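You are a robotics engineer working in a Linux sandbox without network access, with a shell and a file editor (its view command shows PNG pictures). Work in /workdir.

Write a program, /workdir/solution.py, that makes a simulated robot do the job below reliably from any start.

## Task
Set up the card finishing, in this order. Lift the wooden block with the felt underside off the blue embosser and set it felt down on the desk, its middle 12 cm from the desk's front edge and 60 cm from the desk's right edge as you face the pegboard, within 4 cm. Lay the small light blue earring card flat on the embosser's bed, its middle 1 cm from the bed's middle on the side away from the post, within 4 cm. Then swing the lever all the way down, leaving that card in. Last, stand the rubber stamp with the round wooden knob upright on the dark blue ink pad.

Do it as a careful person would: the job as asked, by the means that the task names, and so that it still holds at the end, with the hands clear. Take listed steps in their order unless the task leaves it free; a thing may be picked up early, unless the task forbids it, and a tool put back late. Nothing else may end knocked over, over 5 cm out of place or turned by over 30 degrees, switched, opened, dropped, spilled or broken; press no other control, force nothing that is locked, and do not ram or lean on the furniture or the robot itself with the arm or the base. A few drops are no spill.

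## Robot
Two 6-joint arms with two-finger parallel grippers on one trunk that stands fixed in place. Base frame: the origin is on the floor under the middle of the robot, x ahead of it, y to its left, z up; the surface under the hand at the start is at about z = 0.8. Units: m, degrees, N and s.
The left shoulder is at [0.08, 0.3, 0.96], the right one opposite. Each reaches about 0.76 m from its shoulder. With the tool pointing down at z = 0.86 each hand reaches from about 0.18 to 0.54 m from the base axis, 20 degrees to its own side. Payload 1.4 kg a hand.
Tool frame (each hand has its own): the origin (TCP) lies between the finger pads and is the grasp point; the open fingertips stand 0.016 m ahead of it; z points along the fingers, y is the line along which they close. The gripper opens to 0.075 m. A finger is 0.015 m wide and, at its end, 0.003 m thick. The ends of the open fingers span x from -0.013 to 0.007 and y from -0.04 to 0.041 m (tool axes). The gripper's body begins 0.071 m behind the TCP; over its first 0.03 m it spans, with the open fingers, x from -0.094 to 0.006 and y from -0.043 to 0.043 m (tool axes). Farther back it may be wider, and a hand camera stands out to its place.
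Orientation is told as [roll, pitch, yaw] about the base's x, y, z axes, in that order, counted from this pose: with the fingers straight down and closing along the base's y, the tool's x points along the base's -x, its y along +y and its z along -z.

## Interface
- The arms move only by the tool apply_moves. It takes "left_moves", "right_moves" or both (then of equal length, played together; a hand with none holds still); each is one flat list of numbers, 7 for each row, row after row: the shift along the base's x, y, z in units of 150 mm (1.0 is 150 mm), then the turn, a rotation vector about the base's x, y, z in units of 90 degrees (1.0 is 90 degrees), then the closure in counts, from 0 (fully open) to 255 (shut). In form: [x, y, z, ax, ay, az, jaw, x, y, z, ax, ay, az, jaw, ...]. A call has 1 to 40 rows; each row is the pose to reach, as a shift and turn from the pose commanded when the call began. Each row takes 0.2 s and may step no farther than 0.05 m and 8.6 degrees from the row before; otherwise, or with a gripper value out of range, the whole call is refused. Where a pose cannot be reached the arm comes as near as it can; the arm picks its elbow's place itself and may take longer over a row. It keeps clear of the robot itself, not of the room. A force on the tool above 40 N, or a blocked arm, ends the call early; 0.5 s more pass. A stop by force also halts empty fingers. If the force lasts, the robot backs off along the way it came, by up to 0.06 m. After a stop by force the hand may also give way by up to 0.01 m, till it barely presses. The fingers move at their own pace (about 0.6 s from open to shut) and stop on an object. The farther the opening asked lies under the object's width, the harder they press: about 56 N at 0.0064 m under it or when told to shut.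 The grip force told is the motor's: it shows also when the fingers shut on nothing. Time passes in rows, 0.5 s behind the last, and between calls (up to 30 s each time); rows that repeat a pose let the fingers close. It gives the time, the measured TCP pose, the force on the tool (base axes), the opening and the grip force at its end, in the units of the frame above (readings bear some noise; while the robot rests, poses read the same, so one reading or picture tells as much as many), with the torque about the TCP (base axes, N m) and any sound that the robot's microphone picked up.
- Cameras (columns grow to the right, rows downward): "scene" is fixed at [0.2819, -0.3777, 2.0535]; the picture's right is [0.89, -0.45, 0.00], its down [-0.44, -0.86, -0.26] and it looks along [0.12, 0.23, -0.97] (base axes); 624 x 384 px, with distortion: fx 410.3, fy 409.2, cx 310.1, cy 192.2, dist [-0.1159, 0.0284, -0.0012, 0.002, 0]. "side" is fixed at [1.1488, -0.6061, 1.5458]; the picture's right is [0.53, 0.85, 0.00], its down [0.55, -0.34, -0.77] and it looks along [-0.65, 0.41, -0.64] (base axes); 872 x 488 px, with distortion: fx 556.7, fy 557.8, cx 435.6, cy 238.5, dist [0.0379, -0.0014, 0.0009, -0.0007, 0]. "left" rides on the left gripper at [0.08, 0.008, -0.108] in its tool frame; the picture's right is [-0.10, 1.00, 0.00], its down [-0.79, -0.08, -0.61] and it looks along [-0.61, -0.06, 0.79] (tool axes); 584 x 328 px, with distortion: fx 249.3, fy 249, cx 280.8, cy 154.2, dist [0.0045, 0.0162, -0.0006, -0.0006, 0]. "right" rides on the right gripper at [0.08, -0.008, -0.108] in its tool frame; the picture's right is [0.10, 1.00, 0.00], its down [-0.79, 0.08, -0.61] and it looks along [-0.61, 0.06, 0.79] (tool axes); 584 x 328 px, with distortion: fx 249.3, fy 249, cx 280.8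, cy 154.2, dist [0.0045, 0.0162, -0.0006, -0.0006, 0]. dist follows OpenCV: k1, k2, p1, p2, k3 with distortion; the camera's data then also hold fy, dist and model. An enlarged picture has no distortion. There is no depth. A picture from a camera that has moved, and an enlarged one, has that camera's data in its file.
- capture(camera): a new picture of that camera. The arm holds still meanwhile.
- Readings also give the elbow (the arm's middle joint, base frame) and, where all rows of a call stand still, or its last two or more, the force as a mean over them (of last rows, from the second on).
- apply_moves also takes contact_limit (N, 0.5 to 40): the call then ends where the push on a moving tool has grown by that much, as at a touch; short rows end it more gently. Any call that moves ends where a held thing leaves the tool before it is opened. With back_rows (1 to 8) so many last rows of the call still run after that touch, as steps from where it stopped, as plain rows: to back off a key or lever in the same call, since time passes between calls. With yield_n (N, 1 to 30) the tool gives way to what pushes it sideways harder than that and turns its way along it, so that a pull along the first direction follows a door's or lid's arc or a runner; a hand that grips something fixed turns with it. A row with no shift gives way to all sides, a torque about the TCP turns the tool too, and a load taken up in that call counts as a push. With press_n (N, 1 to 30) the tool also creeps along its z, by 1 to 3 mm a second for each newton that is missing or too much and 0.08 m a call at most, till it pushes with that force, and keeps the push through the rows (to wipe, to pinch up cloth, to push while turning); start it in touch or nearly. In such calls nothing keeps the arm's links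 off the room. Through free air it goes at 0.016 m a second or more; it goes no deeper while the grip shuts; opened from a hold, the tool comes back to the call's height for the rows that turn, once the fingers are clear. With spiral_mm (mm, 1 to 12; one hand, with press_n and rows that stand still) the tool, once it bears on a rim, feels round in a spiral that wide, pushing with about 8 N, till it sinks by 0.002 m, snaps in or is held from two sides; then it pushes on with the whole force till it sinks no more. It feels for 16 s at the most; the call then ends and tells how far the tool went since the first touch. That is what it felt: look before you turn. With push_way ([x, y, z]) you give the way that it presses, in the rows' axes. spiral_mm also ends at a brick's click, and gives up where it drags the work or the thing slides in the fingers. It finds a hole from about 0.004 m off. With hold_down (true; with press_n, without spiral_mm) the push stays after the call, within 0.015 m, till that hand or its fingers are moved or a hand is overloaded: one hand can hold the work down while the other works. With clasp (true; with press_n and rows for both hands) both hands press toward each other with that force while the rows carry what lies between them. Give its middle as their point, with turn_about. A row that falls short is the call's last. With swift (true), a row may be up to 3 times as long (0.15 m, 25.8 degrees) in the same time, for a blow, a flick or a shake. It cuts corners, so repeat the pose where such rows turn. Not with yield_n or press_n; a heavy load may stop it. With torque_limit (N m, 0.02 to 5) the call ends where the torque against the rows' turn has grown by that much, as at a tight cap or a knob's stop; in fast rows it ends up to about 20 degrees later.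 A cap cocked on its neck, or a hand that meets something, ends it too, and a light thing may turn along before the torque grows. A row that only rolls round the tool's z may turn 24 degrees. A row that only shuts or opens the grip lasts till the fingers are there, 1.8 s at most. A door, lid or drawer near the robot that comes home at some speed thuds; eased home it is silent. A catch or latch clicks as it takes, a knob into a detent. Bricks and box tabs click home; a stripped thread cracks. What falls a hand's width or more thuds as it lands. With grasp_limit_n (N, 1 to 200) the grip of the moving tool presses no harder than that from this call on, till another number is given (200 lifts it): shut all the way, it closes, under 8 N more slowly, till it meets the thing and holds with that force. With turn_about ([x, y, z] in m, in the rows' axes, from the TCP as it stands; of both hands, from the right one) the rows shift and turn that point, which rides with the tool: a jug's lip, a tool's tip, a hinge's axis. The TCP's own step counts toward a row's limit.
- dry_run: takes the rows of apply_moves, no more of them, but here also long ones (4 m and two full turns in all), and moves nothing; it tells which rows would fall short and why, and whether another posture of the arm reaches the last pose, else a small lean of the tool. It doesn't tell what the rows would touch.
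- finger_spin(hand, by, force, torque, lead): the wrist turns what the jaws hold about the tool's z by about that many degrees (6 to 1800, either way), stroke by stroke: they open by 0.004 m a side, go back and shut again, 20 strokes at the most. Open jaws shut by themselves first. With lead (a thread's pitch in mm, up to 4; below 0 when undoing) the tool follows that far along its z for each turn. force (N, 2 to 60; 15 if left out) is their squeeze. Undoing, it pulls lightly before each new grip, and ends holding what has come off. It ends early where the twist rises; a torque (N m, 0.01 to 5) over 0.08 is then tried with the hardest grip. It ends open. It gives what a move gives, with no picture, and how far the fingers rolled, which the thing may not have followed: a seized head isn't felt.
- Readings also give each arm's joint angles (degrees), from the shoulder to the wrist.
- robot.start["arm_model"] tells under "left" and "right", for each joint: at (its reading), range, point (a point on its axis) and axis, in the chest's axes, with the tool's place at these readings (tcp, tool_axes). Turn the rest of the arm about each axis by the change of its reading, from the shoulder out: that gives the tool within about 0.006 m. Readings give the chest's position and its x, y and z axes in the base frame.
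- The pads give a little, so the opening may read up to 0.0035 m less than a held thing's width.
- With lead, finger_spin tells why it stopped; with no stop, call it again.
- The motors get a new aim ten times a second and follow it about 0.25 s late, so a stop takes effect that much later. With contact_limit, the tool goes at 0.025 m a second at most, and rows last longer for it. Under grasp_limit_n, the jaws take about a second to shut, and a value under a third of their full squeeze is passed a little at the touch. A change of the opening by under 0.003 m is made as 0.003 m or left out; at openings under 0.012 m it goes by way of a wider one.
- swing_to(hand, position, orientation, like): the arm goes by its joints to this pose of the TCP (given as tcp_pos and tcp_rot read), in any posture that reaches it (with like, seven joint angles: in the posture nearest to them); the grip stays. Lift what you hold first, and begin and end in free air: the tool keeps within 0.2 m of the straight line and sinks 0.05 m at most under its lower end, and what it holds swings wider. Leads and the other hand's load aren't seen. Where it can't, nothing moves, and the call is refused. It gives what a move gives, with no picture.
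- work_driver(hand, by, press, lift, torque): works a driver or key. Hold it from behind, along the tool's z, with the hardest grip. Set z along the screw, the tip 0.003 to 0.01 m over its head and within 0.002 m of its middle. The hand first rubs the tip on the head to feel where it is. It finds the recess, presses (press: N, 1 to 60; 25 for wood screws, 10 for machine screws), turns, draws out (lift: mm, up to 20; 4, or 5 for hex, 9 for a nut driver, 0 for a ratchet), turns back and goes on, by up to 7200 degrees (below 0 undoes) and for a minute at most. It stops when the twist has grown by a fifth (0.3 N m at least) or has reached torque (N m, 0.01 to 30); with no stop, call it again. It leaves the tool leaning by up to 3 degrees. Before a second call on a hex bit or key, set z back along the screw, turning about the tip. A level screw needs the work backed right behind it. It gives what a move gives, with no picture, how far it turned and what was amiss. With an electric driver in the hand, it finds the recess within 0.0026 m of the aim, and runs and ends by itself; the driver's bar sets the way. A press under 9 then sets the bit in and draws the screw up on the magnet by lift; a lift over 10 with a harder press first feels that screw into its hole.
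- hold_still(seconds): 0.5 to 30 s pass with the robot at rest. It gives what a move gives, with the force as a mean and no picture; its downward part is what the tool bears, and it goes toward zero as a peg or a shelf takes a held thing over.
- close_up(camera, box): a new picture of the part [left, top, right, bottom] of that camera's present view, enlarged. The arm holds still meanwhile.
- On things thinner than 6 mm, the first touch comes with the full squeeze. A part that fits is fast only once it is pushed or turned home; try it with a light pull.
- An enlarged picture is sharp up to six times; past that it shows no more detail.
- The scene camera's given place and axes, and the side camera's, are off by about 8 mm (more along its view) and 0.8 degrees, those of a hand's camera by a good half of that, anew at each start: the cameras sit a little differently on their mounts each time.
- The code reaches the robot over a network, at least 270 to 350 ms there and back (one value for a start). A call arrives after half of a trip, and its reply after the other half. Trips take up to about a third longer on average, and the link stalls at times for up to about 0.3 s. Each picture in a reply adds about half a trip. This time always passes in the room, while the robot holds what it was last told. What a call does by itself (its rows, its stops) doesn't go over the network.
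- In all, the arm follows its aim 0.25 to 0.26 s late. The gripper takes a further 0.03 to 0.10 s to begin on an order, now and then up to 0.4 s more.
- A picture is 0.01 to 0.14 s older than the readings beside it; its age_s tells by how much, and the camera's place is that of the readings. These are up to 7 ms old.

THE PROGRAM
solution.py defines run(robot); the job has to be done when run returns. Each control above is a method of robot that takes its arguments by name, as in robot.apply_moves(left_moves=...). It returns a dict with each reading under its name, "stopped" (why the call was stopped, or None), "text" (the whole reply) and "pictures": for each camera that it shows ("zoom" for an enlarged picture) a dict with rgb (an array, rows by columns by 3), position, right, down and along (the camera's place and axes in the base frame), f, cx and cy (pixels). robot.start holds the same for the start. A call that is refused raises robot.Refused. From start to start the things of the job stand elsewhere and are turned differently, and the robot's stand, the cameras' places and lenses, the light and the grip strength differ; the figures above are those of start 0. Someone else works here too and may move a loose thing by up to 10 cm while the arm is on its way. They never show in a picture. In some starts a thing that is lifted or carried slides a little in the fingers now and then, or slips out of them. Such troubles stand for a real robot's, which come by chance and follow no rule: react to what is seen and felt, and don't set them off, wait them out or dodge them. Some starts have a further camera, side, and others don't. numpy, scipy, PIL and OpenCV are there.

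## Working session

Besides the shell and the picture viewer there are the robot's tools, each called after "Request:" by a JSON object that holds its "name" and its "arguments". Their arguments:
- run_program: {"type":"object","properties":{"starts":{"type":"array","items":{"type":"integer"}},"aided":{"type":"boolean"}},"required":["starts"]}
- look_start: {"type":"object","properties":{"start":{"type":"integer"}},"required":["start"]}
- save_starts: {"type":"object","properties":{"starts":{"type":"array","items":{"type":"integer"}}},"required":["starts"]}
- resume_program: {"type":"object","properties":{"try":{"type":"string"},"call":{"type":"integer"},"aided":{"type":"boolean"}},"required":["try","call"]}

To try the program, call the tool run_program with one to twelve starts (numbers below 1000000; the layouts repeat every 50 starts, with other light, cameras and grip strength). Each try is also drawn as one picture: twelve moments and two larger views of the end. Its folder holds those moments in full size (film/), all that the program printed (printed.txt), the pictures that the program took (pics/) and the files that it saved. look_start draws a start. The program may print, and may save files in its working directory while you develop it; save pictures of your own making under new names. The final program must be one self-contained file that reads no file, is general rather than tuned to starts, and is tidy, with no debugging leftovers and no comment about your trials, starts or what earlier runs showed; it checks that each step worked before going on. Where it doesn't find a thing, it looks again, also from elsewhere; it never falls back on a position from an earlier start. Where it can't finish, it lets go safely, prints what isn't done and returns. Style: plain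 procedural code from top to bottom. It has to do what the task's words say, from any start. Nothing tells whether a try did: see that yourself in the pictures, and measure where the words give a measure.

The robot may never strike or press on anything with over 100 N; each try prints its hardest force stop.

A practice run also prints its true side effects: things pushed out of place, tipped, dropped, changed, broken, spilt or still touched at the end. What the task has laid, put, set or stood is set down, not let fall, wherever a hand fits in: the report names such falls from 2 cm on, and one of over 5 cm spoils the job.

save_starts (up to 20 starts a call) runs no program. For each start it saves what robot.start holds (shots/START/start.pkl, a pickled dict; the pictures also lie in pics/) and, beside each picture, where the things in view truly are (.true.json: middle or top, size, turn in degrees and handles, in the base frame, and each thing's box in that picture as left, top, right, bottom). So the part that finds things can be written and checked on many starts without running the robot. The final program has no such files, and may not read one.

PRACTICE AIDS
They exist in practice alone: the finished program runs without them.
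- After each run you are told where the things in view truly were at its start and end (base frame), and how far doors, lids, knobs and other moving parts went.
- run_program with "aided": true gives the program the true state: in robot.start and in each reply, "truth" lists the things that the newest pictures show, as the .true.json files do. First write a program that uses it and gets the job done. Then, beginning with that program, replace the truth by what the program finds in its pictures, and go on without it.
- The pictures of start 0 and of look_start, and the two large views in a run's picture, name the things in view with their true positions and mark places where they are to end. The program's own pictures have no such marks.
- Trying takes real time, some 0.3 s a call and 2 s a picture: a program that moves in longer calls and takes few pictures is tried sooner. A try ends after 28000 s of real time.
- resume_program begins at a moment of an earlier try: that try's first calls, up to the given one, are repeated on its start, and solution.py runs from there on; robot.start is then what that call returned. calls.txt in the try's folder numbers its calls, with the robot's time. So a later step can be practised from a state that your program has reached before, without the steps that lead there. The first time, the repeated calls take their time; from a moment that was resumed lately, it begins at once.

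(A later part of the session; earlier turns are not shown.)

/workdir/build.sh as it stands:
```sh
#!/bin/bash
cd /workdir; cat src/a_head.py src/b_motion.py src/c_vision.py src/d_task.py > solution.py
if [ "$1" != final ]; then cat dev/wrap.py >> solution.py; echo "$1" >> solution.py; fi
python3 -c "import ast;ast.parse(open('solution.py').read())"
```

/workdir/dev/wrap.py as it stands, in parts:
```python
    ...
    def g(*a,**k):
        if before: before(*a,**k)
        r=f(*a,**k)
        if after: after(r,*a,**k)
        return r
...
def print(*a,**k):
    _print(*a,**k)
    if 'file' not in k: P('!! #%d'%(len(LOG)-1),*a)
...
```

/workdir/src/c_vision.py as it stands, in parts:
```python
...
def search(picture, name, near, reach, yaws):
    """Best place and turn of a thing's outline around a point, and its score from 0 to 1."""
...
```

Request:
{"name": "run_program", "arguments": {"starts": [152,163,50,52,58,62,66,67,69,75,109,113], "aided": true}}

```text
start 152: the program ran to its end; ended at 56 s after 21 calls; force stops 0; side effects: none; picture: runs/061_start152/film.png
truly, at the start (base frame, m): felt wiping block middle [0.495, 0.005, 0.829], turned -90.0 degrees; desk front top [0.43, 0.0, 0.8], turned -90.0 degrees; earring card middle [0.526, -0.074, 0.8], turned -78.0 degrees; embosser bed top [0.51, 0.05, 0.812], turned -90.0 degrees; embosser lever middle [0.534, 0.05, 0.88], turned to -0.0 degrees (shut 0.0, open 45.0); rubber stamp middle [0.54, 0.294, 0.839], turned 84.0 degrees; ink pad middle [0.372, 0.134, 0.807], turned -87.0 degrees; red jar lid middle [0.615, 0.29, 0.867], turned -90.0 degrees; red bead jar middle [0.615, 0.29, 0.835], turned -90.0 degrees; blue jar lid middle [0.615, 0.365, 0.867], turned -90.0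 degrees; blue bead jar middle [0.615, 0.365, 0.835], turned -90.0 degrees; white jar lid middle [0.615, 0.44, 0.867], turned -90.0 degrees; white bead jar middle [0.615, 0.44, 0.835], turned -90.0 degrees; index card middle [0.615, -0.47, 0.801], turned -90.0 degrees; card embosser middle [0.515, 0.05, 0.821], turned -90.0 degrees; bangle middle [0.62, 0.53, 0.803], turned -90.0 degrees
truly, at the end (base frame, m): felt wiping block middle [0.495, 0.005, 0.829], turned -90.0 degrees; desk front top [0.43, 0.0, 0.8], turned -90.0 degrees; earring card middle [0.526, -0.074, 0.8], turned -78.0 degrees; embosser bed top [0.51, 0.05, 0.812], turned -90.0 degrees; embosser lever middle [0.534, 0.05, 0.88], turned to -0.0 degrees (shut 0.0, open 45.0); rubber stamp middle [0.54, 0.294, 0.839], turned 84.0 degrees; ink pad middle [0.372, 0.134, 0.807], turned -87.0 degrees; right top drawer middle [0.49, -0.575, 0.672], slid to 0.0 (shut 0.0, open 0.36); index card middle [0.615, -0.47, 0.801], turned -90.0 degrees; mirror light key middle [0.73, -0.742, 0.818], slid to -0.0 (shut 0.0, open 0.002); lit make-up mirror middle [0.758, -0.742, 0.875], turned -90.0 degrees; mirror head middle [0.758, -0.742, 0.952], turned to 0.0 degrees (shut 0.0, open 35.0); right middle drawer middle [0.486, -0.575, 0.473], slid to 0.0 (shut 0.0, open 0.36); index card middle [0.71, -0.47, 0.801], turned -90.0 degrees
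truly, parts that move: embosser lever turns from 0 (shut) to 45 (open) degrees: -0 at the start, -0 to -0 on the way, -0 at the end; right top drawer slides from 0 (shut) to 360 (open) mm: 0 at the start, 0 to 0 on the way, 0 at the end; wide shallow drawer slides from 0 (shut) to 360 (open) mm: 0 at the start, 0 to 0 on the way, 0 at the end; counter plus key slides from 0 (shut) to 2 (open) mm: -0 at the start, -0 to -0 on the way, -0 at the end; mirror light key slides from 0 (shut) to 2 (open) mm: -0 at the start, -0 to -0 on the way, -0 at the end; mirror head turns from 0 (shut) to 35 (open) degrees: 0 at the start, 0 to 0 on the way, 0 at the end; right middle drawer slides from 0 (shut) to 360 (open) mm: 0 at the start, 0 to 0 on the way, 0 at the end

start 163: the program ran to its end; ended at 57 s after 21 calls; force stops 0; side effects: none; picture: runs/061_start163/film.png
truly, at the start (base frame, m): felt wiping block middle [0.495, 0.005, 0.829], turned -90.0 degrees; desk front top [0.43, 0.0, 0.8], turned -90.0 degrees; earring card middle [0.333, -0.113, 0.8], turned 119.0 degrees; embosser bed top [0.51, 0.05, 0.812], turned -90.0 degrees; embosser lever middle [0.534, 0.05, 0.88], turned to -0.0 degrees (shut 0.0, open 45.0); rubber stamp middle [0.548, 0.206, 0.839], turned 65.0 degrees; ink pad middle [0.34, 0.149, 0.807], turned -144.0 degrees; red jar lid middle [0.615, 0.29, 0.867], turned -90.0 degrees; red bead jar middle [0.615, 0.29, 0.835], turned -90.0 degrees; blue jar lid middle [0.615, 0.365, 0.867], turned -90.0 degrees; blue bead jar middle [0.615, 0.365, 0.835], turned -90.0 degrees; white jar lid middle [0.615, 0.44, 0.867], turned -90.0 degrees; white bead jar middle [0.615, 0.44, 0.835], turned -90.0 degrees; index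 card middle [0.615, -0.47, 0.801], turned -90.0 degrees; card embosser middle [0.515, 0.05, 0.821], turned -90.0 degrees; bangle middle [0.62, 0.53, 0.803], turned -90.0 degrees
truly, at the end (base frame, m): felt wiping block middle [0.495, 0.005, 0.829], turned -90.0 degrees; desk front top [0.43, 0.0, 0.8], turned -90.0 degrees; earring card middle [0.333, -0.113, 0.8], turned 119.0 degrees; embosser bed top [0.51, 0.05, 0.812], turned -90.0 degrees; embosser lever middle [0.534, 0.05, 0.88], turned to -0.0 degrees (shut 0.0, open 45.0); rubber stamp middle [0.548, 0.206, 0.839], turned 65.0 degrees; ink pad middle [0.34, 0.149, 0.807], turned -144.0 degrees; right top drawer middle [0.49, -0.575, 0.672], slid to 0.0 (shut 0.0, open 0.36); mirror light key middle [0.73, -0.742, 0.818], slid to -0.0 (shut 0.0, open 0.002); index card middle [0.615, -0.47, 0.801], turned -90.0 degrees; lit make-up mirror middle [0.758, -0.742, 0.875], turned -90.0 degrees; mirror head middle [0.758, -0.742, 0.952], turned to 0.0 degrees (shut 0.0, open 35.0); right middle drawer middle [0.486, -0.575, 0.473], slid to 0.0 (shut 0.0, open 0.36)
truly, parts that move: embosser lever turns from 0 (shut) to 45 (open) degrees: -0 at the start, -0 to -0 on the way, -0 at the end; right top drawer slides from 0 (shut) to 360 (open) mm: 0 at the start, 0 to 0 on the way, 0 at the end; wide shallow drawer slides from 0 (shut) to 360 (open) mm: 0 at the start, 0 to 0 on the way, 0 at the end; counter plus key slides from 0 (shut) to 2 (open) mm: -0 at the start, -0 to -0 on the way, -0 at the end; mirror light key slides from 0 (shut) to 2 (open) mm: -0 at the start, -0 to -0 on the way, -0 at the end; mirror head turns from 0 (shut) to 35 (open) degrees: 0 at the start, 0 to 0 on the way, 0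 at the end; right middle drawer slides from 0 (shut) to 360 (open) mm: 0 at the start, 0 to 0 on the way, 0 at the end

start 50: the program ran to its end; ended at 51 s after 18 calls; force stops 0; side effects: none; picture: runs/061_start50/film.png
truly, at the start (base frame, m): felt wiping block middle [0.545, -0.045, 0.829], turned -90.0 degrees; desk front top [0.48, -0.05, 0.8], turned -90.0 degrees; earring card middle [0.431, -0.15, 0.8], turned -35.0 degrees; embosser bed top [0.56, 0.0, 0.812], turned -90.0 degrees; embosser lever middle [0.584, 0.0, 0.88], turned to -0.0 degrees (shut 0.0, open 45.0); rubber stamp middle [0.478, 0.204, 0.839], turned 108.0 degrees; ink pad middle [0.38, 0.093, 0.807], turned 147.0 degrees; blue jar lid middle [0.665, 0.315, 0.867], turned -90.0 degrees; blue bead jar middle [0.665, 0.315, 0.835], turned -90.0 degrees; red jar lid middle [0.665, 0.24, 0.867], turned -90.0 degrees; red bead jar middle [0.665, 0.24, 0.835], turned -90.0 degrees; white jar lid middle [0.665, 0.39, 0.867], turned -90.0 degrees; white bead jar middle [0.665, 0.39, 0.835], turned -90.0 degrees; bangle middle [0.67, 0.48, 0.803], turned -90.0 degrees; left top drawer middle [0.541, 0.546, 0.672], slid to 0.0 (shut 0.0, open 0.36); wide shallow drawer middle [0.543, -0.039, 0.698], slid to 0.0 (shut 0.0, open 0.36)
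truly, at the end (base frame, m): felt wiping block middle [0.545, -0.045, 0.829], turned -90.0 degrees; desk front top [0.48, -0.05, 0.8], turned -90.0 degrees; earring card middle [0.431, -0.15, 0.8], turned -35.0 degrees; embosser bed top [0.56, 0.0, 0.812], turned -90.0 degrees; embosser lever middle [0.584, 0.0, 0.88], turned to -0.0 degrees (shut 0.0, open 45.0); rubber stamp middle [0.478, 0.204, 0.839], turned 108.0 degrees; ink pad middle [0.38, 0.093, 0.807], turned 147.0 degrees; right top drawer middle [0.54, -0.625, 0.672], slid to 0.0 (shut 0.0, open 0.36); mirror light key middle [0.78, -0.792, 0.818], slid to -0.0 (shut 0.0, open 0.002); index card middle [0.665, -0.52, 0.801], turned -90.0 degrees; lit make-up mirror middle [0.808, -0.792, 0.875], turned -90.0 degrees; mirror head middle [0.808, -0.792, 0.952], turned to 0.0 degrees (shut 0.0, open 35.0)
truly, parts that move: embosser lever turns from 0 (shut) to 45 (open) degrees: -0 at the start, -0 to -0 on the way, -0 at the end; left top drawer slides from 0 (shut) to 360 (open) mm: 0 at the start, 0 to 0 on the way, 0 at the end; wide shallow drawer slides from 0 (shut) to 360 (open) mm: 0 at the start, 0 to 0 on the way, 0 at the end; right top drawer slides from 0 (shut) to 360 (open) mm: 0 at the start, 0 to 0 on the way, 0 at the end; mirror light key slides from 0 (shut) to 2 (open) mm: -0 at the start, -0 to -0 on the way, -0 at the end; mirror head turns from 0 (shut) to 35 (open) degrees: 0 at the start, 0 to 0 on the way, 0 at the end

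start 52: the program ran to its end; ended at 51 s after 18 calls; force stops 0; side effects: none; picture: runs/061_start52/film.png
truly, at the start (base frame, m): felt wiping block middle [0.495, 0.005, 0.829], turned -90.0 degrees; desk front top [0.43, 0.0, 0.8], turned -90.0 degrees; earring card middle [0.526, -0.074, 0.8], turned -78.0 degrees; embosser bed top [0.51, 0.05, 0.812], turned -90.0 degrees; embosser lever middle [0.534, 0.05, 0.88], turned to -0.0 degrees (shut 0.0, open 45.0); rubber stamp middle [0.54, 0.294, 0.839], turned 84.0 degrees; ink pad middle [0.372, 0.134, 0.807], turned -87.0 degrees; red jar lid middle [0.615, 0.29, 0.867], turned -90.0 degrees; red bead jar middle [0.615, 0.29, 0.835], turned -90.0 degrees; blue jar lid middle [0.615, 0.365, 0.867], turned -90.0 degrees; blue bead jar middle [0.615, 0.365, 0.835], turned -90.0 degrees; white jar lid middle [0.615, 0.44, 0.867], turned -90.0 degrees; white bead jar middle [0.615, 0.44, 0.835], turned -90.0 degrees; index card middle [0.615, -0.47, 0.801], turned -90.0 degrees; card embosser middle [0.515, 0.05, 0.821], turned -90.0 degrees; bangle middle [0.62, 0.53, 0.803], turned -90.0 degrees
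truly, at the end (base frame, m): felt wiping block middle [0.495, 0.005, 0.829], turned -90.0 degrees; desk front top [0.43, 0.0, 0.8], turned -90.0 degrees; earring card middle [0.526, -0.074, 0.8], turned -78.0 degrees; embosser bed top [0.51, 0.05, 0.812], turned -90.0 degrees; embosser lever middle [0.534, 0.05, 0.88], turned to -0.0 degrees (shut 0.0, open 45.0); rubber stamp middle [0.54, 0.294, 0.839], turned 84.0 degrees; ink pad middle [0.372, 0.134, 0.807], turned -87.0 degrees; right top drawer middle [0.49, -0.575, 0.672], slid to 0.0 (shut 0.0, open 0.36); mirror light key middle [0.73, -0.742, 0.818], slid to -0.0 (shut 0.0, open 0.002); index card middle [0.615, -0.47, 0.801], turned -90.0 degrees; lit make-up mirror middle [0.758, -0.742, 0.875], turned -90.0 degrees; mirror head middle [0.758, -0.742, 0.952], turned to 0.0 degrees (shut 0.0, open 35.0)
truly, parts that move: embosser lever turns from 0 (shut) to 45 (open) degrees: -0 at the start, -0 to -0 on the way, -0 at the end; right top drawer slides from 0 (shut) to 360 (open) mm: 0 at the start, 0 to 0 on the way, 0 at the end; wide shallow drawer slides from 0 (shut) to 360 (open) mm: 0 at the start, 0 to 0 on the way, 0 at the end; counter plus key slides from 0 (shut) to 2 (open) mm: -0 at the start, -0 to -0 on the way, -0 at the end; tare key slides from 0 (shut) to 2 (open) mm: -0 at the start, -0 to -0 on the way, -0 at the end; mirror light key slides from 0 (shut) to 2 (open) mm: -0 at the start, -0 to -0 on the way, -0 at the end; mirror head turns from 0 (shut) to 35 (open) degrees: 0 at the start, 0 to 0 on the way, 0 at the end

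start 58: the program ran to its end; ended at 52 s after 19 calls; force stops 0; side effects: none; picture: runs/061_start58/film.png
truly, at the start (base frame, m): felt wiping block middle [0.545, -0.095, 0.829], turned -90.0 degrees; desk front top [0.48, -0.1, 0.8], turned -90.0 degrees; earring card middle [0.432, -0.2, 0.8], turned -142.0 degrees; embosser bed top [0.56, -0.05, 0.812], turned -90.0 degrees; embosser lever middle [0.584, -0.05, 0.88], turned to -0.0 degrees (shut 0.0, open 45.0); rubber stamp middle [0.542, 0.149, 0.839], turned -165.0 degrees; ink pad middle [0.374, 0.089, 0.807], turned -58.0 degrees; blue jar lid middle [0.665, 0.265, 0.867], turned -90.0 degrees; white jar lid middle [0.665, 0.34, 0.867], turned -90.0 degrees; blue bead jar middle [0.665, 0.265, 0.835], turned -90.0 degrees; white bead jar middle [0.665, 0.34, 0.835], turned -90.0 degrees; red jar lid middle [0.665, 0.19, 0.867], turned -90.0 degrees; red bead jar middle [0.665, 0.19, 0.835], turned -90.0 degrees; bangle middle [0.67, 0.43, 0.803], turned -90.0 degrees; card embosser middle [0.565, -0.05, 0.821], turned -90.0 degrees; wide shallow drawer middle [0.543, -0.089, 0.698], slid to 0.0 (shut 0.0, open 0.36)
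truly, at the end (base frame, m): felt wiping block middle [0.545, -0.095, 0.829], turned -90.0 degrees; desk front top [0.48, -0.1, 0.8], turned -90.0 degrees; earring card middle [0.432, -0.2, 0.8], turned -142.0 degrees; embosser bed top [0.56, -0.05, 0.812], turned -90.0 degrees; embosser lever middle [0.584, -0.05, 0.88], turned to -0.0 degrees (shut 0.0, open 45.0); rubber stamp middle [0.542, 0.149, 0.839], turned -165.0 degrees; ink pad middle [0.374, 0.089, 0.807], turned -58.0 degrees; right top drawer middle [0.54, -0.675, 0.672], slid to 0.0 (shut 0.0, open 0.36); mirror light key middle [0.78, -0.842, 0.818], slid to -0.0 (shut 0.0, open 0.002); index card middle [0.665, -0.57, 0.801], turned -90.0 degrees; lit make-up mirror middle [0.808, -0.842, 0.875], turned -90.0 degrees; mirror head middle [0.808, -0.842, 0.952], turned to 0.0 degrees (shut 0.0, open 35.0)
truly, parts that move: embosser lever turns from 0 (shut) to 45 (open) degrees: -0 at the start, -0 to -0 on the way, -0 at the end; wide shallow drawer slides from 0 (shut) to 360 (open) mm: 0 at the start, 0 to 0 on the way, 0 at the end; right top drawer slides from 0 (shut) to 360 (open) mm: 0 at the start, 0 to 0 on the way, 0 at the end; mirror head turns from 0 (shut) to 35 (open) degrees: 0 at the start, 0 to 0 on the way, 0 at the end; mirror light key slides from 0 (shut) to 2 (open) mm: -0 at the start, -0 to -0 on the way, -0 at the end

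start 62: the program ran to its end; ended at 54 s after 21 calls; force stops 0; side effects: none; picture: runs/061_start62/film.png
truly, at the start (base frame, m): felt wiping block middle [0.445, 0.005, 0.829], turned -90.0 degrees; desk front top [0.38, 0.0, 0.8], turned -90.0 degrees; earring card middle [0.457, -0.13, 0.8], turned -55.0 degrees; embosser bed top [0.46, 0.05, 0.812], turned -90.0 degrees; embosser lever middle [0.484, 0.05, 0.88], turned to -0.0 degrees (shut 0.0, open 45.0); rubber stamp middle [0.495, 0.223, 0.839], turned -9.0 degrees; ink pad middle [0.417, 0.31, 0.807], turned 106.0 degrees; red jar lid middle [0.565, 0.29, 0.867], turned -90.0 degrees; red bead jar middle [0.565, 0.29, 0.835], turned -90.0 degrees; blue jar lid middle [0.565, 0.365, 0.867], turned -90.0 degrees; blue bead jar middle [0.565, 0.365, 0.835], turned -90.0 degrees; white jar lid middle [0.565, 0.44, 0.867], turned -90.0 degrees; white bead jar middle [0.565, 0.44, 0.835], turned -90.0 degrees; index card middle [0.565, -0.47, 0.801], turned -90.0 degrees; card embosser middle [0.465, 0.05, 0.821], turned -90.0 degrees; resin pendant middle [0.68, 0.29, 0.803], turned 0.0 degrees
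truly, at the end (base frame, m): felt wiping block middle [0.445, 0.005, 0.829], turned -90.0 degrees; desk front top [0.38, 0.0, 0.8], turned -90.0 degrees; earring card middle [0.457, -0.13, 0.8], turned -55.0 degrees; embosser bed top [0.46, 0.05, 0.812], turned -90.0 degrees; embosser lever middle [0.484, 0.05, 0.88], turned to -0.0 degrees (shut 0.0, open 45.0); rubber stamp middle [0.495, 0.223, 0.839], turned -9.0 degrees; ink pad middle [0.417, 0.31, 0.807], turned 106.0 degrees; right top drawer middle [0.44, -0.575, 0.672], slid to 0.0 (shut 0.0, open 0.36); index card middle [0.565, -0.47, 0.801], turned -90.0 degrees; mirror light key middle [0.68, -0.742, 0.818], slid to -0.0 (shut 0.0, open 0.002); lit make-up mirror middle [0.708, -0.742, 0.875], turned -90.0 degrees; mirror head middle [0.708, -0.742, 0.952], turned to 0.0 degrees (shut 0.0, open 35.0); right middle drawer middle [0.436, -0.575, 0.473], slid to 0.0 (shut 0.0, open 0.36); index card middle [0.66, -0.47, 0.801], turned -90.0 degrees
truly, parts that move: embosser lever turns from 0 (shut) to 45 (open) degrees: -0 at the start, -0 to -0 on the way, -0 at the end; right top drawer slides from 0 (shut) to 360 (open) mm: 0 at the start, 0 to 0 on the way, 0 at the end; wide shallow drawer slides from 0 (shut) to 360 (open) mm: 0 at the start, 0 to 0 on the way, 0 at the end; counter plus key slides from 0 (shut) to 2 (open) mm: -0 at the start, -0 to -0 on the way, -0 at the end; tare key slides from 0 (shut) to 2 (open) mm: -0 at the start, -0 to -0 on the way, -0 at the end; mirror light key slides from 0 (shut) to 2 (open) mm: -0 at the start, -0 to -0 on the way, -0 at the end; mirror head turns from 0 (shut) to 35 (open) degrees: 0 at the start, 0 to 0 on the way, 0 at the end; right middle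 drawer slides from 0 (shut) to 360 (open) mm: 0 at the start, 0 to 0 on the way, 0 at the end

start 66: the program ran to its end; ended at 50 s after 18 calls; force stops 0; side effects: none; picture: runs/061_start66/film.png
truly, at the start (base frame, m): felt wiping block middle [0.445, -0.095, 0.829], turned -90.0 degrees; desk front top [0.38, -0.1, 0.8], turned -90.0 degrees; earring card middle [0.492, -0.292, 0.8], turned -86.0 degrees; embosser bed top [0.46, -0.05, 0.812], turned -90.0 degrees; embosser lever middle [0.484, -0.05, 0.88], turned to -0.0 degrees (shut 0.0, open 45.0); rubber stamp middle [0.479, 0.259, 0.839], turned 33.0 degrees; ink pad middle [0.353, 0.127, 0.807], turned -28.0 degrees; blue jar lid middle [0.565, 0.265, 0.867], turned -90.0 degrees; white jar lid middle [0.565, 0.34, 0.867], turned -90.0 degrees; blue bead jar middle [0.565, 0.265, 0.835], turned -90.0 degrees; white bead jar middle [0.565, 0.34, 0.835], turned -90.0 degrees; red jar lid middle [0.565, 0.19, 0.867], turned -90.0 degrees; red bead jar middle [0.565, 0.19, 0.835], turned -90.0 degrees; bangle middle [0.57, 0.43, 0.803], turned -90.0 degrees; card embosser middle [0.465, -0.05, 0.821], turned -90.0 degrees; bangle middle [0.57, 0.515, 0.803], turned -90.0 degrees
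truly, at the end (base frame, m): felt wiping block middle [0.445, -0.095, 0.829], turned -90.0 degrees; desk front top [0.38, -0.1, 0.8], turned -90.0 degrees; earring card middle [0.492, -0.292, 0.8], turned -86.0 degrees; embosser bed top [0.46, -0.05, 0.812], turned -90.0 degrees; embosser lever middle [0.484, -0.05, 0.88], turned to -0.0 degrees (shut 0.0, open 45.0); rubber stamp middle [0.479, 0.259, 0.839], turned 33.0 degrees; ink pad middle [0.353, 0.127, 0.807], turned -28.0 degrees; right top drawer middle [0.44, -0.675, 0.672], slid to 0.0 (shut 0.0, open 0.36); index card middle [0.565, -0.57, 0.801], turned -90.0 degrees; mirror light key middle [0.68, -0.842, 0.818], slid to -0.0 (shut 0.0, open 0.002); lit make-up mirror middle [0.708, -0.842, 0.875], turned -90.0 degrees; mirror head middle [0.708, -0.842, 0.952], turned to 0.0 degrees (shut 0.0, open 35.0); right middle drawer middle [0.436, -0.675, 0.473], slid to 0.0 (shut 0.0, open 0.36)
truly, parts that move: embosser lever turns from 0 (shut) to 45 (open) degrees: -0 at the start, -0 to -0 on the way, -0 at the end; tare key slides from 0 (shut) to 2 (open) mm: -0 at the start, -0 to -0 on the way, -0 at the end; counter plus key slides from 0 (shut) to 2 (open) mm: -0 at the start, -0 to -0 on the way, -0 at the end; wide shallow drawer slides from 0 (shut) to 360 (open) mm: 0 at the start, 0 to 0 on the way, 0 at the end; mirror light key slides from 0 (shut) to 2 (open) mm: -0 at the start, -0 to -0 on the way, -0 at the end; mirror head turns from 0 (shut) to 35 (open) degrees: 0 at the start, 0 to 0 on the way, 0 at the end; right top drawer slides from 0 (shut) to 360 (open) mm: 0 at the start, 0 to 0 on the way, 0 at the end; right middle drawer slides from 0 (shut) to 360 (open) mm: 0 at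 the start, 0 to 0 on the way, 0 at the end

start 67: the program ran to its end; ended at 49 s after 18 calls; force stops 0; side effects: none; picture: runs/061_start67/film.png
truly, at the start (base frame, m): felt wiping block middle [0.495, -0.045, 0.829], turned -90.0 degrees; desk front top [0.43, -0.05, 0.8], turned -90.0 degrees; earring card middle [0.35, -0.07, 0.8], turned 178.0 degrees; embosser bed top [0.51, 0.0, 0.812], turned -90.0 degrees; embosser lever middle [0.534, 0.0, 0.88], turned to -0.0 degrees (shut 0.0, open 45.0); rubber stamp middle [0.44, 0.243, 0.839], turned 122.0 degrees; ink pad middle [0.382, 0.046, 0.807], turned 167.0 degrees; blue jar lid middle [0.615, 0.315, 0.867], turned -90.0 degrees; blue bead jar middle [0.615, 0.315, 0.835], turned -90.0 degrees; red jar lid middle [0.615, 0.24, 0.867], turned -90.0 degrees; red bead jar middle [0.615, 0.24, 0.835], turned -90.0 degrees; white jar lid middle [0.615, 0.39, 0.867], turned -90.0 degrees; white bead jar middle [0.615, 0.39, 0.835], turned -90.0 degrees; bangle middle [0.62, 0.48, 0.803], turned -90.0 degrees; index card middle [0.615, -0.52, 0.801], turned -90.0 degrees; card embosser middle [0.515, 0.0, 0.821], turned -90.0 degrees
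truly, at the end (base frame, m): felt wiping block middle [0.495, -0.045, 0.829], turned -90.0 degrees; desk front top [0.43, -0.05, 0.8], turned -90.0 degrees; earring card middle [0.35, -0.07, 0.8], turned 178.0 degrees; embosser bed top [0.51, 0.0, 0.812], turned -90.0 degrees; embosser lever middle [0.534, 0.0, 0.88], turned to -0.0 degrees (shut 0.0, open 45.0); rubber stamp middle [0.44, 0.243, 0.839], turned 122.0 degrees; ink pad middle [0.382, 0.046, 0.807], turned 167.0 degrees; right top drawer middle [0.49, -0.625, 0.672], slid to 0.0 (shut 0.0, open 0.36); index card middle [0.615, -0.52, 0.801], turned -90.0 degrees; lit make-up mirror middle [0.758, -0.792, 0.875], turned -90.0 degrees; mirror head middle [0.758, -0.792, 0.952], turned to 0.0 degrees (shut 0.0, open 35.0); right middle drawer middle [0.486, -0.625, 0.473], slid to 0.0 (shut 0.0, open 0.36)
truly, parts that move: embosser lever turns from 0 (shut) to 45 (open) degrees: -0 at the start, -0 to -0 on the way, -0 at the end; wide shallow drawer slides from 0 (shut) to 360 (open) mm: 0 at the start, 0 to 0 on the way, 0 at the end; tare key slides from 0 (shut) to 2 (open) mm: -0 at the start, -0 to -0 on the way, -0 at the end; right top drawer slides from 0 (shut) to 360 (open) mm: 0 at the start, 0 to 0 on the way, 0 at the end; mirror head turns from 0 (shut) to 35 (open) degrees: 0 at the start, 0 to 0 on the way, 0 at the end; right middle drawer slides from 0 (shut) to 360 (open) mm: 0 at the start, 0 to 0 on the way, 0 at the end

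start 69: the program ran to its end; ended at 50 s after 18 calls; force stops 0; side effects: none; picture: runs/061_start69/film.png
truly, at the start (base frame, m): felt wiping block middle [0.495, -0.095, 0.829], turned -90.0 degrees; desk front top [0.43, -0.1, 0.8], turned -90.0 degrees; earring card middle [0.32, -0.177, 0.8], turned -130.0 degrees; embosser bed top [0.51, -0.05, 0.812], turned -90.0 degrees; embosser lever middle [0.534, -0.05, 0.88], turned to -0.0 degrees (shut 0.0, open 45.0); rubber stamp middle [0.54, 0.07, 0.839], turned 83.0 degrees; ink pad middle [0.37, 0.162, 0.807], turned 47.0 degrees; blue jar lid middle [0.615, 0.265, 0.867], turned -90.0 degrees; white jar lid middle [0.615, 0.34, 0.867], turned -90.0 degrees; blue bead jar middle [0.615, 0.265, 0.835], turned -90.0 degrees; white bead jar middle [0.615, 0.34, 0.835], turned -90.0 degrees; red jar lid middle [0.615, 0.19, 0.867], turned -90.0 degrees; red bead jar middle [0.615, 0.19, 0.835], turned -90.0 degrees; bangle middle [0.62, 0.43, 0.803], turned -90.0 degrees; card embosser middle [0.515, -0.05, 0.821], turned -90.0 degrees; wide shallow drawer middle [0.493, -0.089, 0.698], slid to 0.0 (shut 0.0, open 0.36)
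truly, at the end (base frame, m): felt wiping block middle [0.495, -0.095, 0.829], turned -90.0 degrees; desk front top [0.43, -0.1, 0.8], turned -90.0 degrees; earring card middle [0.32, -0.177, 0.8], turned -130.0 degrees; embosser bed top [0.51, -0.05, 0.812], turned -90.0 degrees; embosser lever middle [0.534, -0.05, 0.88], turned to -0.0 degrees (shut 0.0, open 45.0); rubber stamp middle [0.54, 0.07, 0.839], turned 83.0 degrees; ink pad middle [0.37, 0.162, 0.807], turned 47.0 degrees; right top drawer middle [0.49, -0.675, 0.672], slid to 0.0 (shut 0.0, open 0.36); index card middle [0.615, -0.57, 0.801], turned -90.0 degrees; lit make-up mirror middle [0.758, -0.842, 0.875], turned -90.0 degrees; mirror head middle [0.758, -0.842, 0.952], turned to 0.0 degrees (shut 0.0, open 35.0)
truly, parts that move: embosser lever turns from 0 (shut) to 45 (open) degrees: -0 at the start, -0 to -0 on the way, -0 at the end; wide shallow drawer slides from 0 (shut) to 360 (open) mm: 0 at the start, 0 to 0 on the way, 0 at the end; right top drawer slides from 0 (shut) to 360 (open) mm: 0 at the start, 0 to 0 on the way, 0 at the end; tare key slides from 0 (shut) to 2 (open) mm: -0 at the start, -0 to -0 on the way, -0 at the end; mirror head turns from 0 (shut) to 35 (open) degrees: 0 at the start, 0 to 0 on the way, 0 at the end

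start 75: the program ran to its end; ended at 50 s after 18 calls; force stops 0; side effects: none; picture: runs/061_start75/film.png
truly, at the start (base frame, m): felt wiping block middle [0.545, -0.095, 0.829], turned -90.0 degrees; desk front top [0.48, -0.1, 0.8], turned -90.0 degrees; earring card middle [0.395, -0.168, 0.8], turned -124.0 degrees; embosser bed top [0.56, -0.05, 0.812], turned -90.0 degrees; embosser lever middle [0.584, -0.05, 0.88], turned to -0.0 degrees (shut 0.0, open 45.0); rubber stamp middle [0.551, 0.21, 0.839], turned -64.0 degrees; ink pad middle [0.439, 0.177, 0.807], turned 18.0 degrees; blue jar lid middle [0.665, 0.265, 0.867], turned -90.0 degrees; white jar lid middle [0.665, 0.34, 0.867], turned -90.0 degrees; blue bead jar middle [0.665, 0.265, 0.835], turned -90.0 degrees; white bead jar middle [0.665, 0.34, 0.835], turned -90.0 degrees; red jar lid middle [0.665, 0.19, 0.867], turned -90.0 degrees; red bead jar middle [0.665, 0.19, 0.835], turned -90.0 degrees; bangle middle [0.67, 0.43, 0.803], turned -90.0 degrees; card embosser middle [0.565, -0.05, 0.821], turned -90.0 degrees; wide shallow drawer middle [0.543, -0.089, 0.698], slid to 0.0 (shut 0.0, open 0.36)
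truly, at the end (base frame, m): felt wiping block middle [0.545, -0.095, 0.829], turned -90.0 degrees; desk front top [0.48, -0.1, 0.8], turned -90.0 degrees; earring card middle [0.395, -0.168, 0.8], turned -124.0 degrees; embosser bed top [0.56, -0.05, 0.812], turned -90.0 degrees; embosser lever middle [0.584, -0.05, 0.88], turned to -0.0 degrees (shut 0.0, open 45.0); rubber stamp middle [0.551, 0.21, 0.839], turned -64.0 degrees; ink pad middle [0.439, 0.177, 0.807], turned 18.0 degrees; right top drawer middle [0.54, -0.675, 0.672], slid to 0.0 (shut 0.0, open 0.36); index card middle [0.665, -0.57, 0.801], turned -90.0 degrees; mirror light key middle [0.78, -0.842, 0.818], slid to -0.0 (shut 0.0, open 0.002); lit make-up mirror middle [0.808, -0.842, 0.875], turned -90.0 degrees; mirror head middle [0.808, -0.842, 0.952], turned to 0.0 degrees (shut 0.0, open 35.0); right middle drawer middle [0.536, -0.675, 0.473], slid to 0.0 (shut 0.0, open 0.36); index card middle [0.76, -0.57, 0.801], turned -90.0 degrees
truly, parts that move: embosser lever turns from 0 (shut) to 45 (open) degrees: -0 at the start, -0 to -0 on the way, -0 at the end; wide shallow drawer slides from 0 (shut) to 360 (open) mm: 0 at the start, 0 to 0 on the way, 0 at the end; right top drawer slides from 0 (shut) to 360 (open) mm: 0 at the start, 0 to 0 on the way, 0 at the end; mirror light key slides from 0 (shut) to 2 (open) mm: -0 at the start, -0 to -0 on the way, -0 at the end; right middle drawer slides from 0 (shut) to 360 (open) mm: 0 at the start, 0 to 0 on the way, 0 at the end; mirror head turns from 0 (shut) to 35 (open) degrees: 0 at the start, 0 to 0 on the way, 0 at the end

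start 109: the program ran to its end; ended at 50 s after 18 calls; force stops 0; side effects: none; picture: runs/061_start109/film.png
truly, at the start (base frame, m): felt wiping block middle [0.495, -0.095, 0.829], turned -90.0 degrees; desk front top [0.43, -0.1, 0.8], turned -90.0 degrees; earring card middle [0.541, -0.202, 0.8], turned 173.0 degrees; embosser bed top [0.51, -0.05, 0.812], turned -90.0 degrees; embosser lever middle [0.534, -0.05, 0.88], turned to -0.0 degrees (shut 0.0, open 45.0); rubber stamp middle [0.46, 0.168, 0.839], turned 133.0 degrees; ink pad middle [0.341, 0.008, 0.807], turned 97.0 degrees; blue jar lid middle [0.615, 0.265, 0.867], turned -90.0 degrees; white jar lid middle [0.615, 0.34, 0.867], turned -90.0 degrees; blue bead jar middle [0.615, 0.265, 0.835], turned -90.0 degrees; white bead jar middle [0.615, 0.34, 0.835], turned -90.0 degrees; red jar lid middle [0.615, 0.19, 0.867], turned -90.0 degrees; red bead jar middle [0.615, 0.19, 0.835], turned -90.0 degrees; bangle middle [0.62, 0.43, 0.803], turned -90.0 degrees; card embosser middle [0.515, -0.05, 0.821], turned -90.0 degrees; wide shallow drawer middle [0.493, -0.089, 0.698], slid to 0.0 (shut 0.0, open 0.36)
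truly, at the end (base frame, m): felt wiping block middle [0.495, -0.095, 0.829], turned -90.0 degrees; desk front top [0.43, -0.1, 0.8], turned -90.0 degrees; earring card middle [0.541, -0.202, 0.8], turned 173.0 degrees; embosser bed top [0.51, -0.05, 0.812], turned -90.0 degrees; embosser lever middle [0.534, -0.05, 0.88], turned to -0.0 degrees (shut 0.0, open 45.0); rubber stamp middle [0.46, 0.168, 0.839], turned 133.0 degrees; ink pad middle [0.341, 0.008, 0.807], turned 97.0 degrees; right top drawer middle [0.49, -0.675, 0.672], slid to 0.0 (shut 0.0, open 0.36); mirror light key middle [0.73, -0.842, 0.818], slid to -0.0 (shut 0.0, open 0.002); index card middle [0.615, -0.57, 0.801], turned -90.0 degrees; lit make-up mirror middle [0.758, -0.842, 0.875], turned -90.0 degrees; mirror head middle [0.758, -0.842, 0.952], turned to 0.0 degrees (shut 0.0, open 35.0)
truly, parts that move: embosser lever turns from 0 (shut) to 45 (open) degrees: -0 at the start, -0 to -0 on the way, -0 at the end; wide shallow drawer slides from 0 (shut) to 360 (open) mm: 0 at the start, 0 to 0 on the way, 0 at the end; right top drawer slides from 0 (shut) to 360 (open) mm: 0 at the start, 0 to 0 on the way, 0 at the end; tare key slides from 0 (shut) to 2 (open) mm: -0 at the start, -0 to -0 on the way, -0 at the end; mirror light key slides from 0 (shut) to 2 (open) mm: -0 at the start, -0 to -0 on the way, -0 at the end; mirror head turns from 0 (shut) to 35 (open) degrees: 0 at the start, 0 to 0 on the way, 0 at the end

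start 113: the program ran to its end; ended at 50 s after 18 calls; force stops 0; side effects: none; picture: runs/061_start113/film.png
truly, at the start (base frame, m): felt wiping block middle [0.495, 0.005, 0.829], turned -90.0 degrees; desk front top [0.43, 0.0, 0.8], turned -90.0 degrees; earring card middle [0.333, -0.113, 0.8], turned 119.0 degrees; embosser bed top [0.51, 0.05, 0.812], turned -90.0 degrees; embosser lever middle [0.534, 0.05, 0.88], turned to -0.0 degrees (shut 0.0, open 45.0); rubber stamp middle [0.548, 0.206, 0.839], turned 65.0 degrees; ink pad middle [0.34, 0.149, 0.807], turned -144.0 degrees; red jar lid middle [0.615, 0.29, 0.867], turned -90.0 degrees; red bead jar middle [0.615, 0.29, 0.835], turned -90.0 degrees; blue jar lid middle [0.615, 0.365, 0.867], turned -90.0 degrees; blue bead jar middle [0.615, 0.365, 0.835], turned -90.0 degrees; white jar lid middle [0.615, 0.44, 0.867], turned -90.0 degrees; white bead jar middle [0.615, 0.44, 0.835], turned -90.0 degrees; index card middle [0.615, -0.47, 0.801], turned -90.0 degrees; card embosser middle [0.515, 0.05, 0.821], turned -90.0 degrees; bangle middle [0.62, 0.53, 0.803], turned -90.0 degrees
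truly, at the end (base frame, m): felt wiping block middle [0.495, 0.005, 0.829], turned -90.0 degrees; desk front top [0.43, 0.0, 0.8], turned -90.0 degrees; earring card middle [0.333, -0.113, 0.8], turned 119.0 degrees; embosser bed top [0.51, 0.05, 0.812], turned -90.0 degrees; embosser lever middle [0.534, 0.05, 0.88], turned to -0.0 degrees (shut 0.0, open 45.0); rubber stamp middle [0.548, 0.206, 0.839], turned 65.0 degrees; ink pad middle [0.34, 0.149, 0.807], turned -144.0 degrees; right top drawer middle [0.49, -0.575, 0.672], slid to 0.0 (shut 0.0, open 0.36); index card middle [0.615, -0.47, 0.801], turned -90.0 degrees; mirror light key middle [0.73, -0.742, 0.818], slid to -0.0 (shut 0.0, open 0.002); lit make-up mirror middle [0.758, -0.742, 0.875], turned -90.0 degrees; mirror head middle [0.758, -0.742, 0.952], turned to 0.0 degrees (shut 0.0, open 35.0); right middle drawer middle [0.486, -0.575, 0.473], slid to 0.0 (shut 0.0, open 0.36); index card middle [0.71, -0.47, 0.801], turned -90.0 degrees
truly, parts that move: embosser lever turns from 0 (shut) to 45 (open) degrees: -0 at the start, -0 to -0 on the way, -0 at the end; right top drawer slides from 0 (shut) to 360 (open) mm: 0 at the start, 0 to 0 on the way, 0 at the end; wide shallow drawer slides from 0 (shut) to 360 (open) mm: 0 at the start, 0 to 0 on the way, 0 at the end; counter plus key slides from 0 (shut) to 2 (open) mm: -0 at the start, -0 to -0 on the way, -0 at the end; tare key slides from 0 (shut) to 2 (open) mm: -0 at the start, -0 to -0 on the way, -0 at the end; mirror light key slides from 0 (shut) to 2 (open) mm: -0 at the start, -0 to -0 on the way, -0 at the end; mirror head turns from 0 (shut) to 35 (open) degrees: 0 at the start, 0 to 0 on the way, 0 at the end; right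 middle drawer slides from 0 (shut) to 360 (open) mm: 0 at the start, 0 to 0 on the way, 0 at the end
```

```bash
cd /workdir && cat > dev/t_edge3.py <<'E'
import re,glob,sys,numpy as np
R=[]
for d in sorted(sum([glob.glob('/workdir/runs/%s*'%a) for a in sys.argv[1:]],[])):
    t=open(d+'/log.txt').read()
    E=re.findall(r'edge (\w+) RIGHT (None|\[[^\]]*\]) true \[(\S+) (\S+)',t); g=re.search(r'goal \[(\S+) (\S+)',t); f=re.search(r'first right (None|\[[^\]]*\])',t)
    if not g: continue
    tx,ty=float(E[0][2]),float(E[0][3]); y=lambda s:np.nan if s=='None' else float(s[1:-1].split()[1])-ty
    first=y(f.group(1)) if f.group(1)!='None' else y(E[-2][1])
    R.append([first,y(E[-1][1]),float(g.group(1))-tx-120,float(g.group(2))-ty-600]); print(d.split('/')[-1],'far' if f.group(1)=='None' else '   ',R[-1])
R=np.array(R); print(np.nanmean(R,0).round(1),np.nanstd(R,0).round(1))
E
python3 dev/t_edge3.py 061
```

```text
061_start109     [-16.0, 13.0, -6.0, -4.0]
061_start113     [15.0, -12.0, -3.0, 4.0]
061_start152 far [25.0, 8.0, 1.0, 18.0]
061_start163 far [-18.0, -12.0, 4.0, -16.0]
061_start50     [-11.0, 6.0, 6.0, -5.0]
061_start52     [-18.0, 7.0, -5.0, -8.0]
061_start58     [-13.0, -6.0, -5.0, -11.0]
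061_start62     [16.0, -20.0, 6.0, 2.0]
061_start66     [14.0, -4.0, -7.0, 7.0]
061_start67     [-16.0, -5.0, -3.0, -12.0]
061_start69     [-15.0, 2.0, -2.0, -8.0]
061_start75     [13.0, -38.0, 10.0, -7.0]
[-2.  -5.1 -0.3 -3.3] [16.1 13.6  5.4  9.1]
```

```bash
cd /workdir && ./build.sh ""
```

```text
(no output)
```

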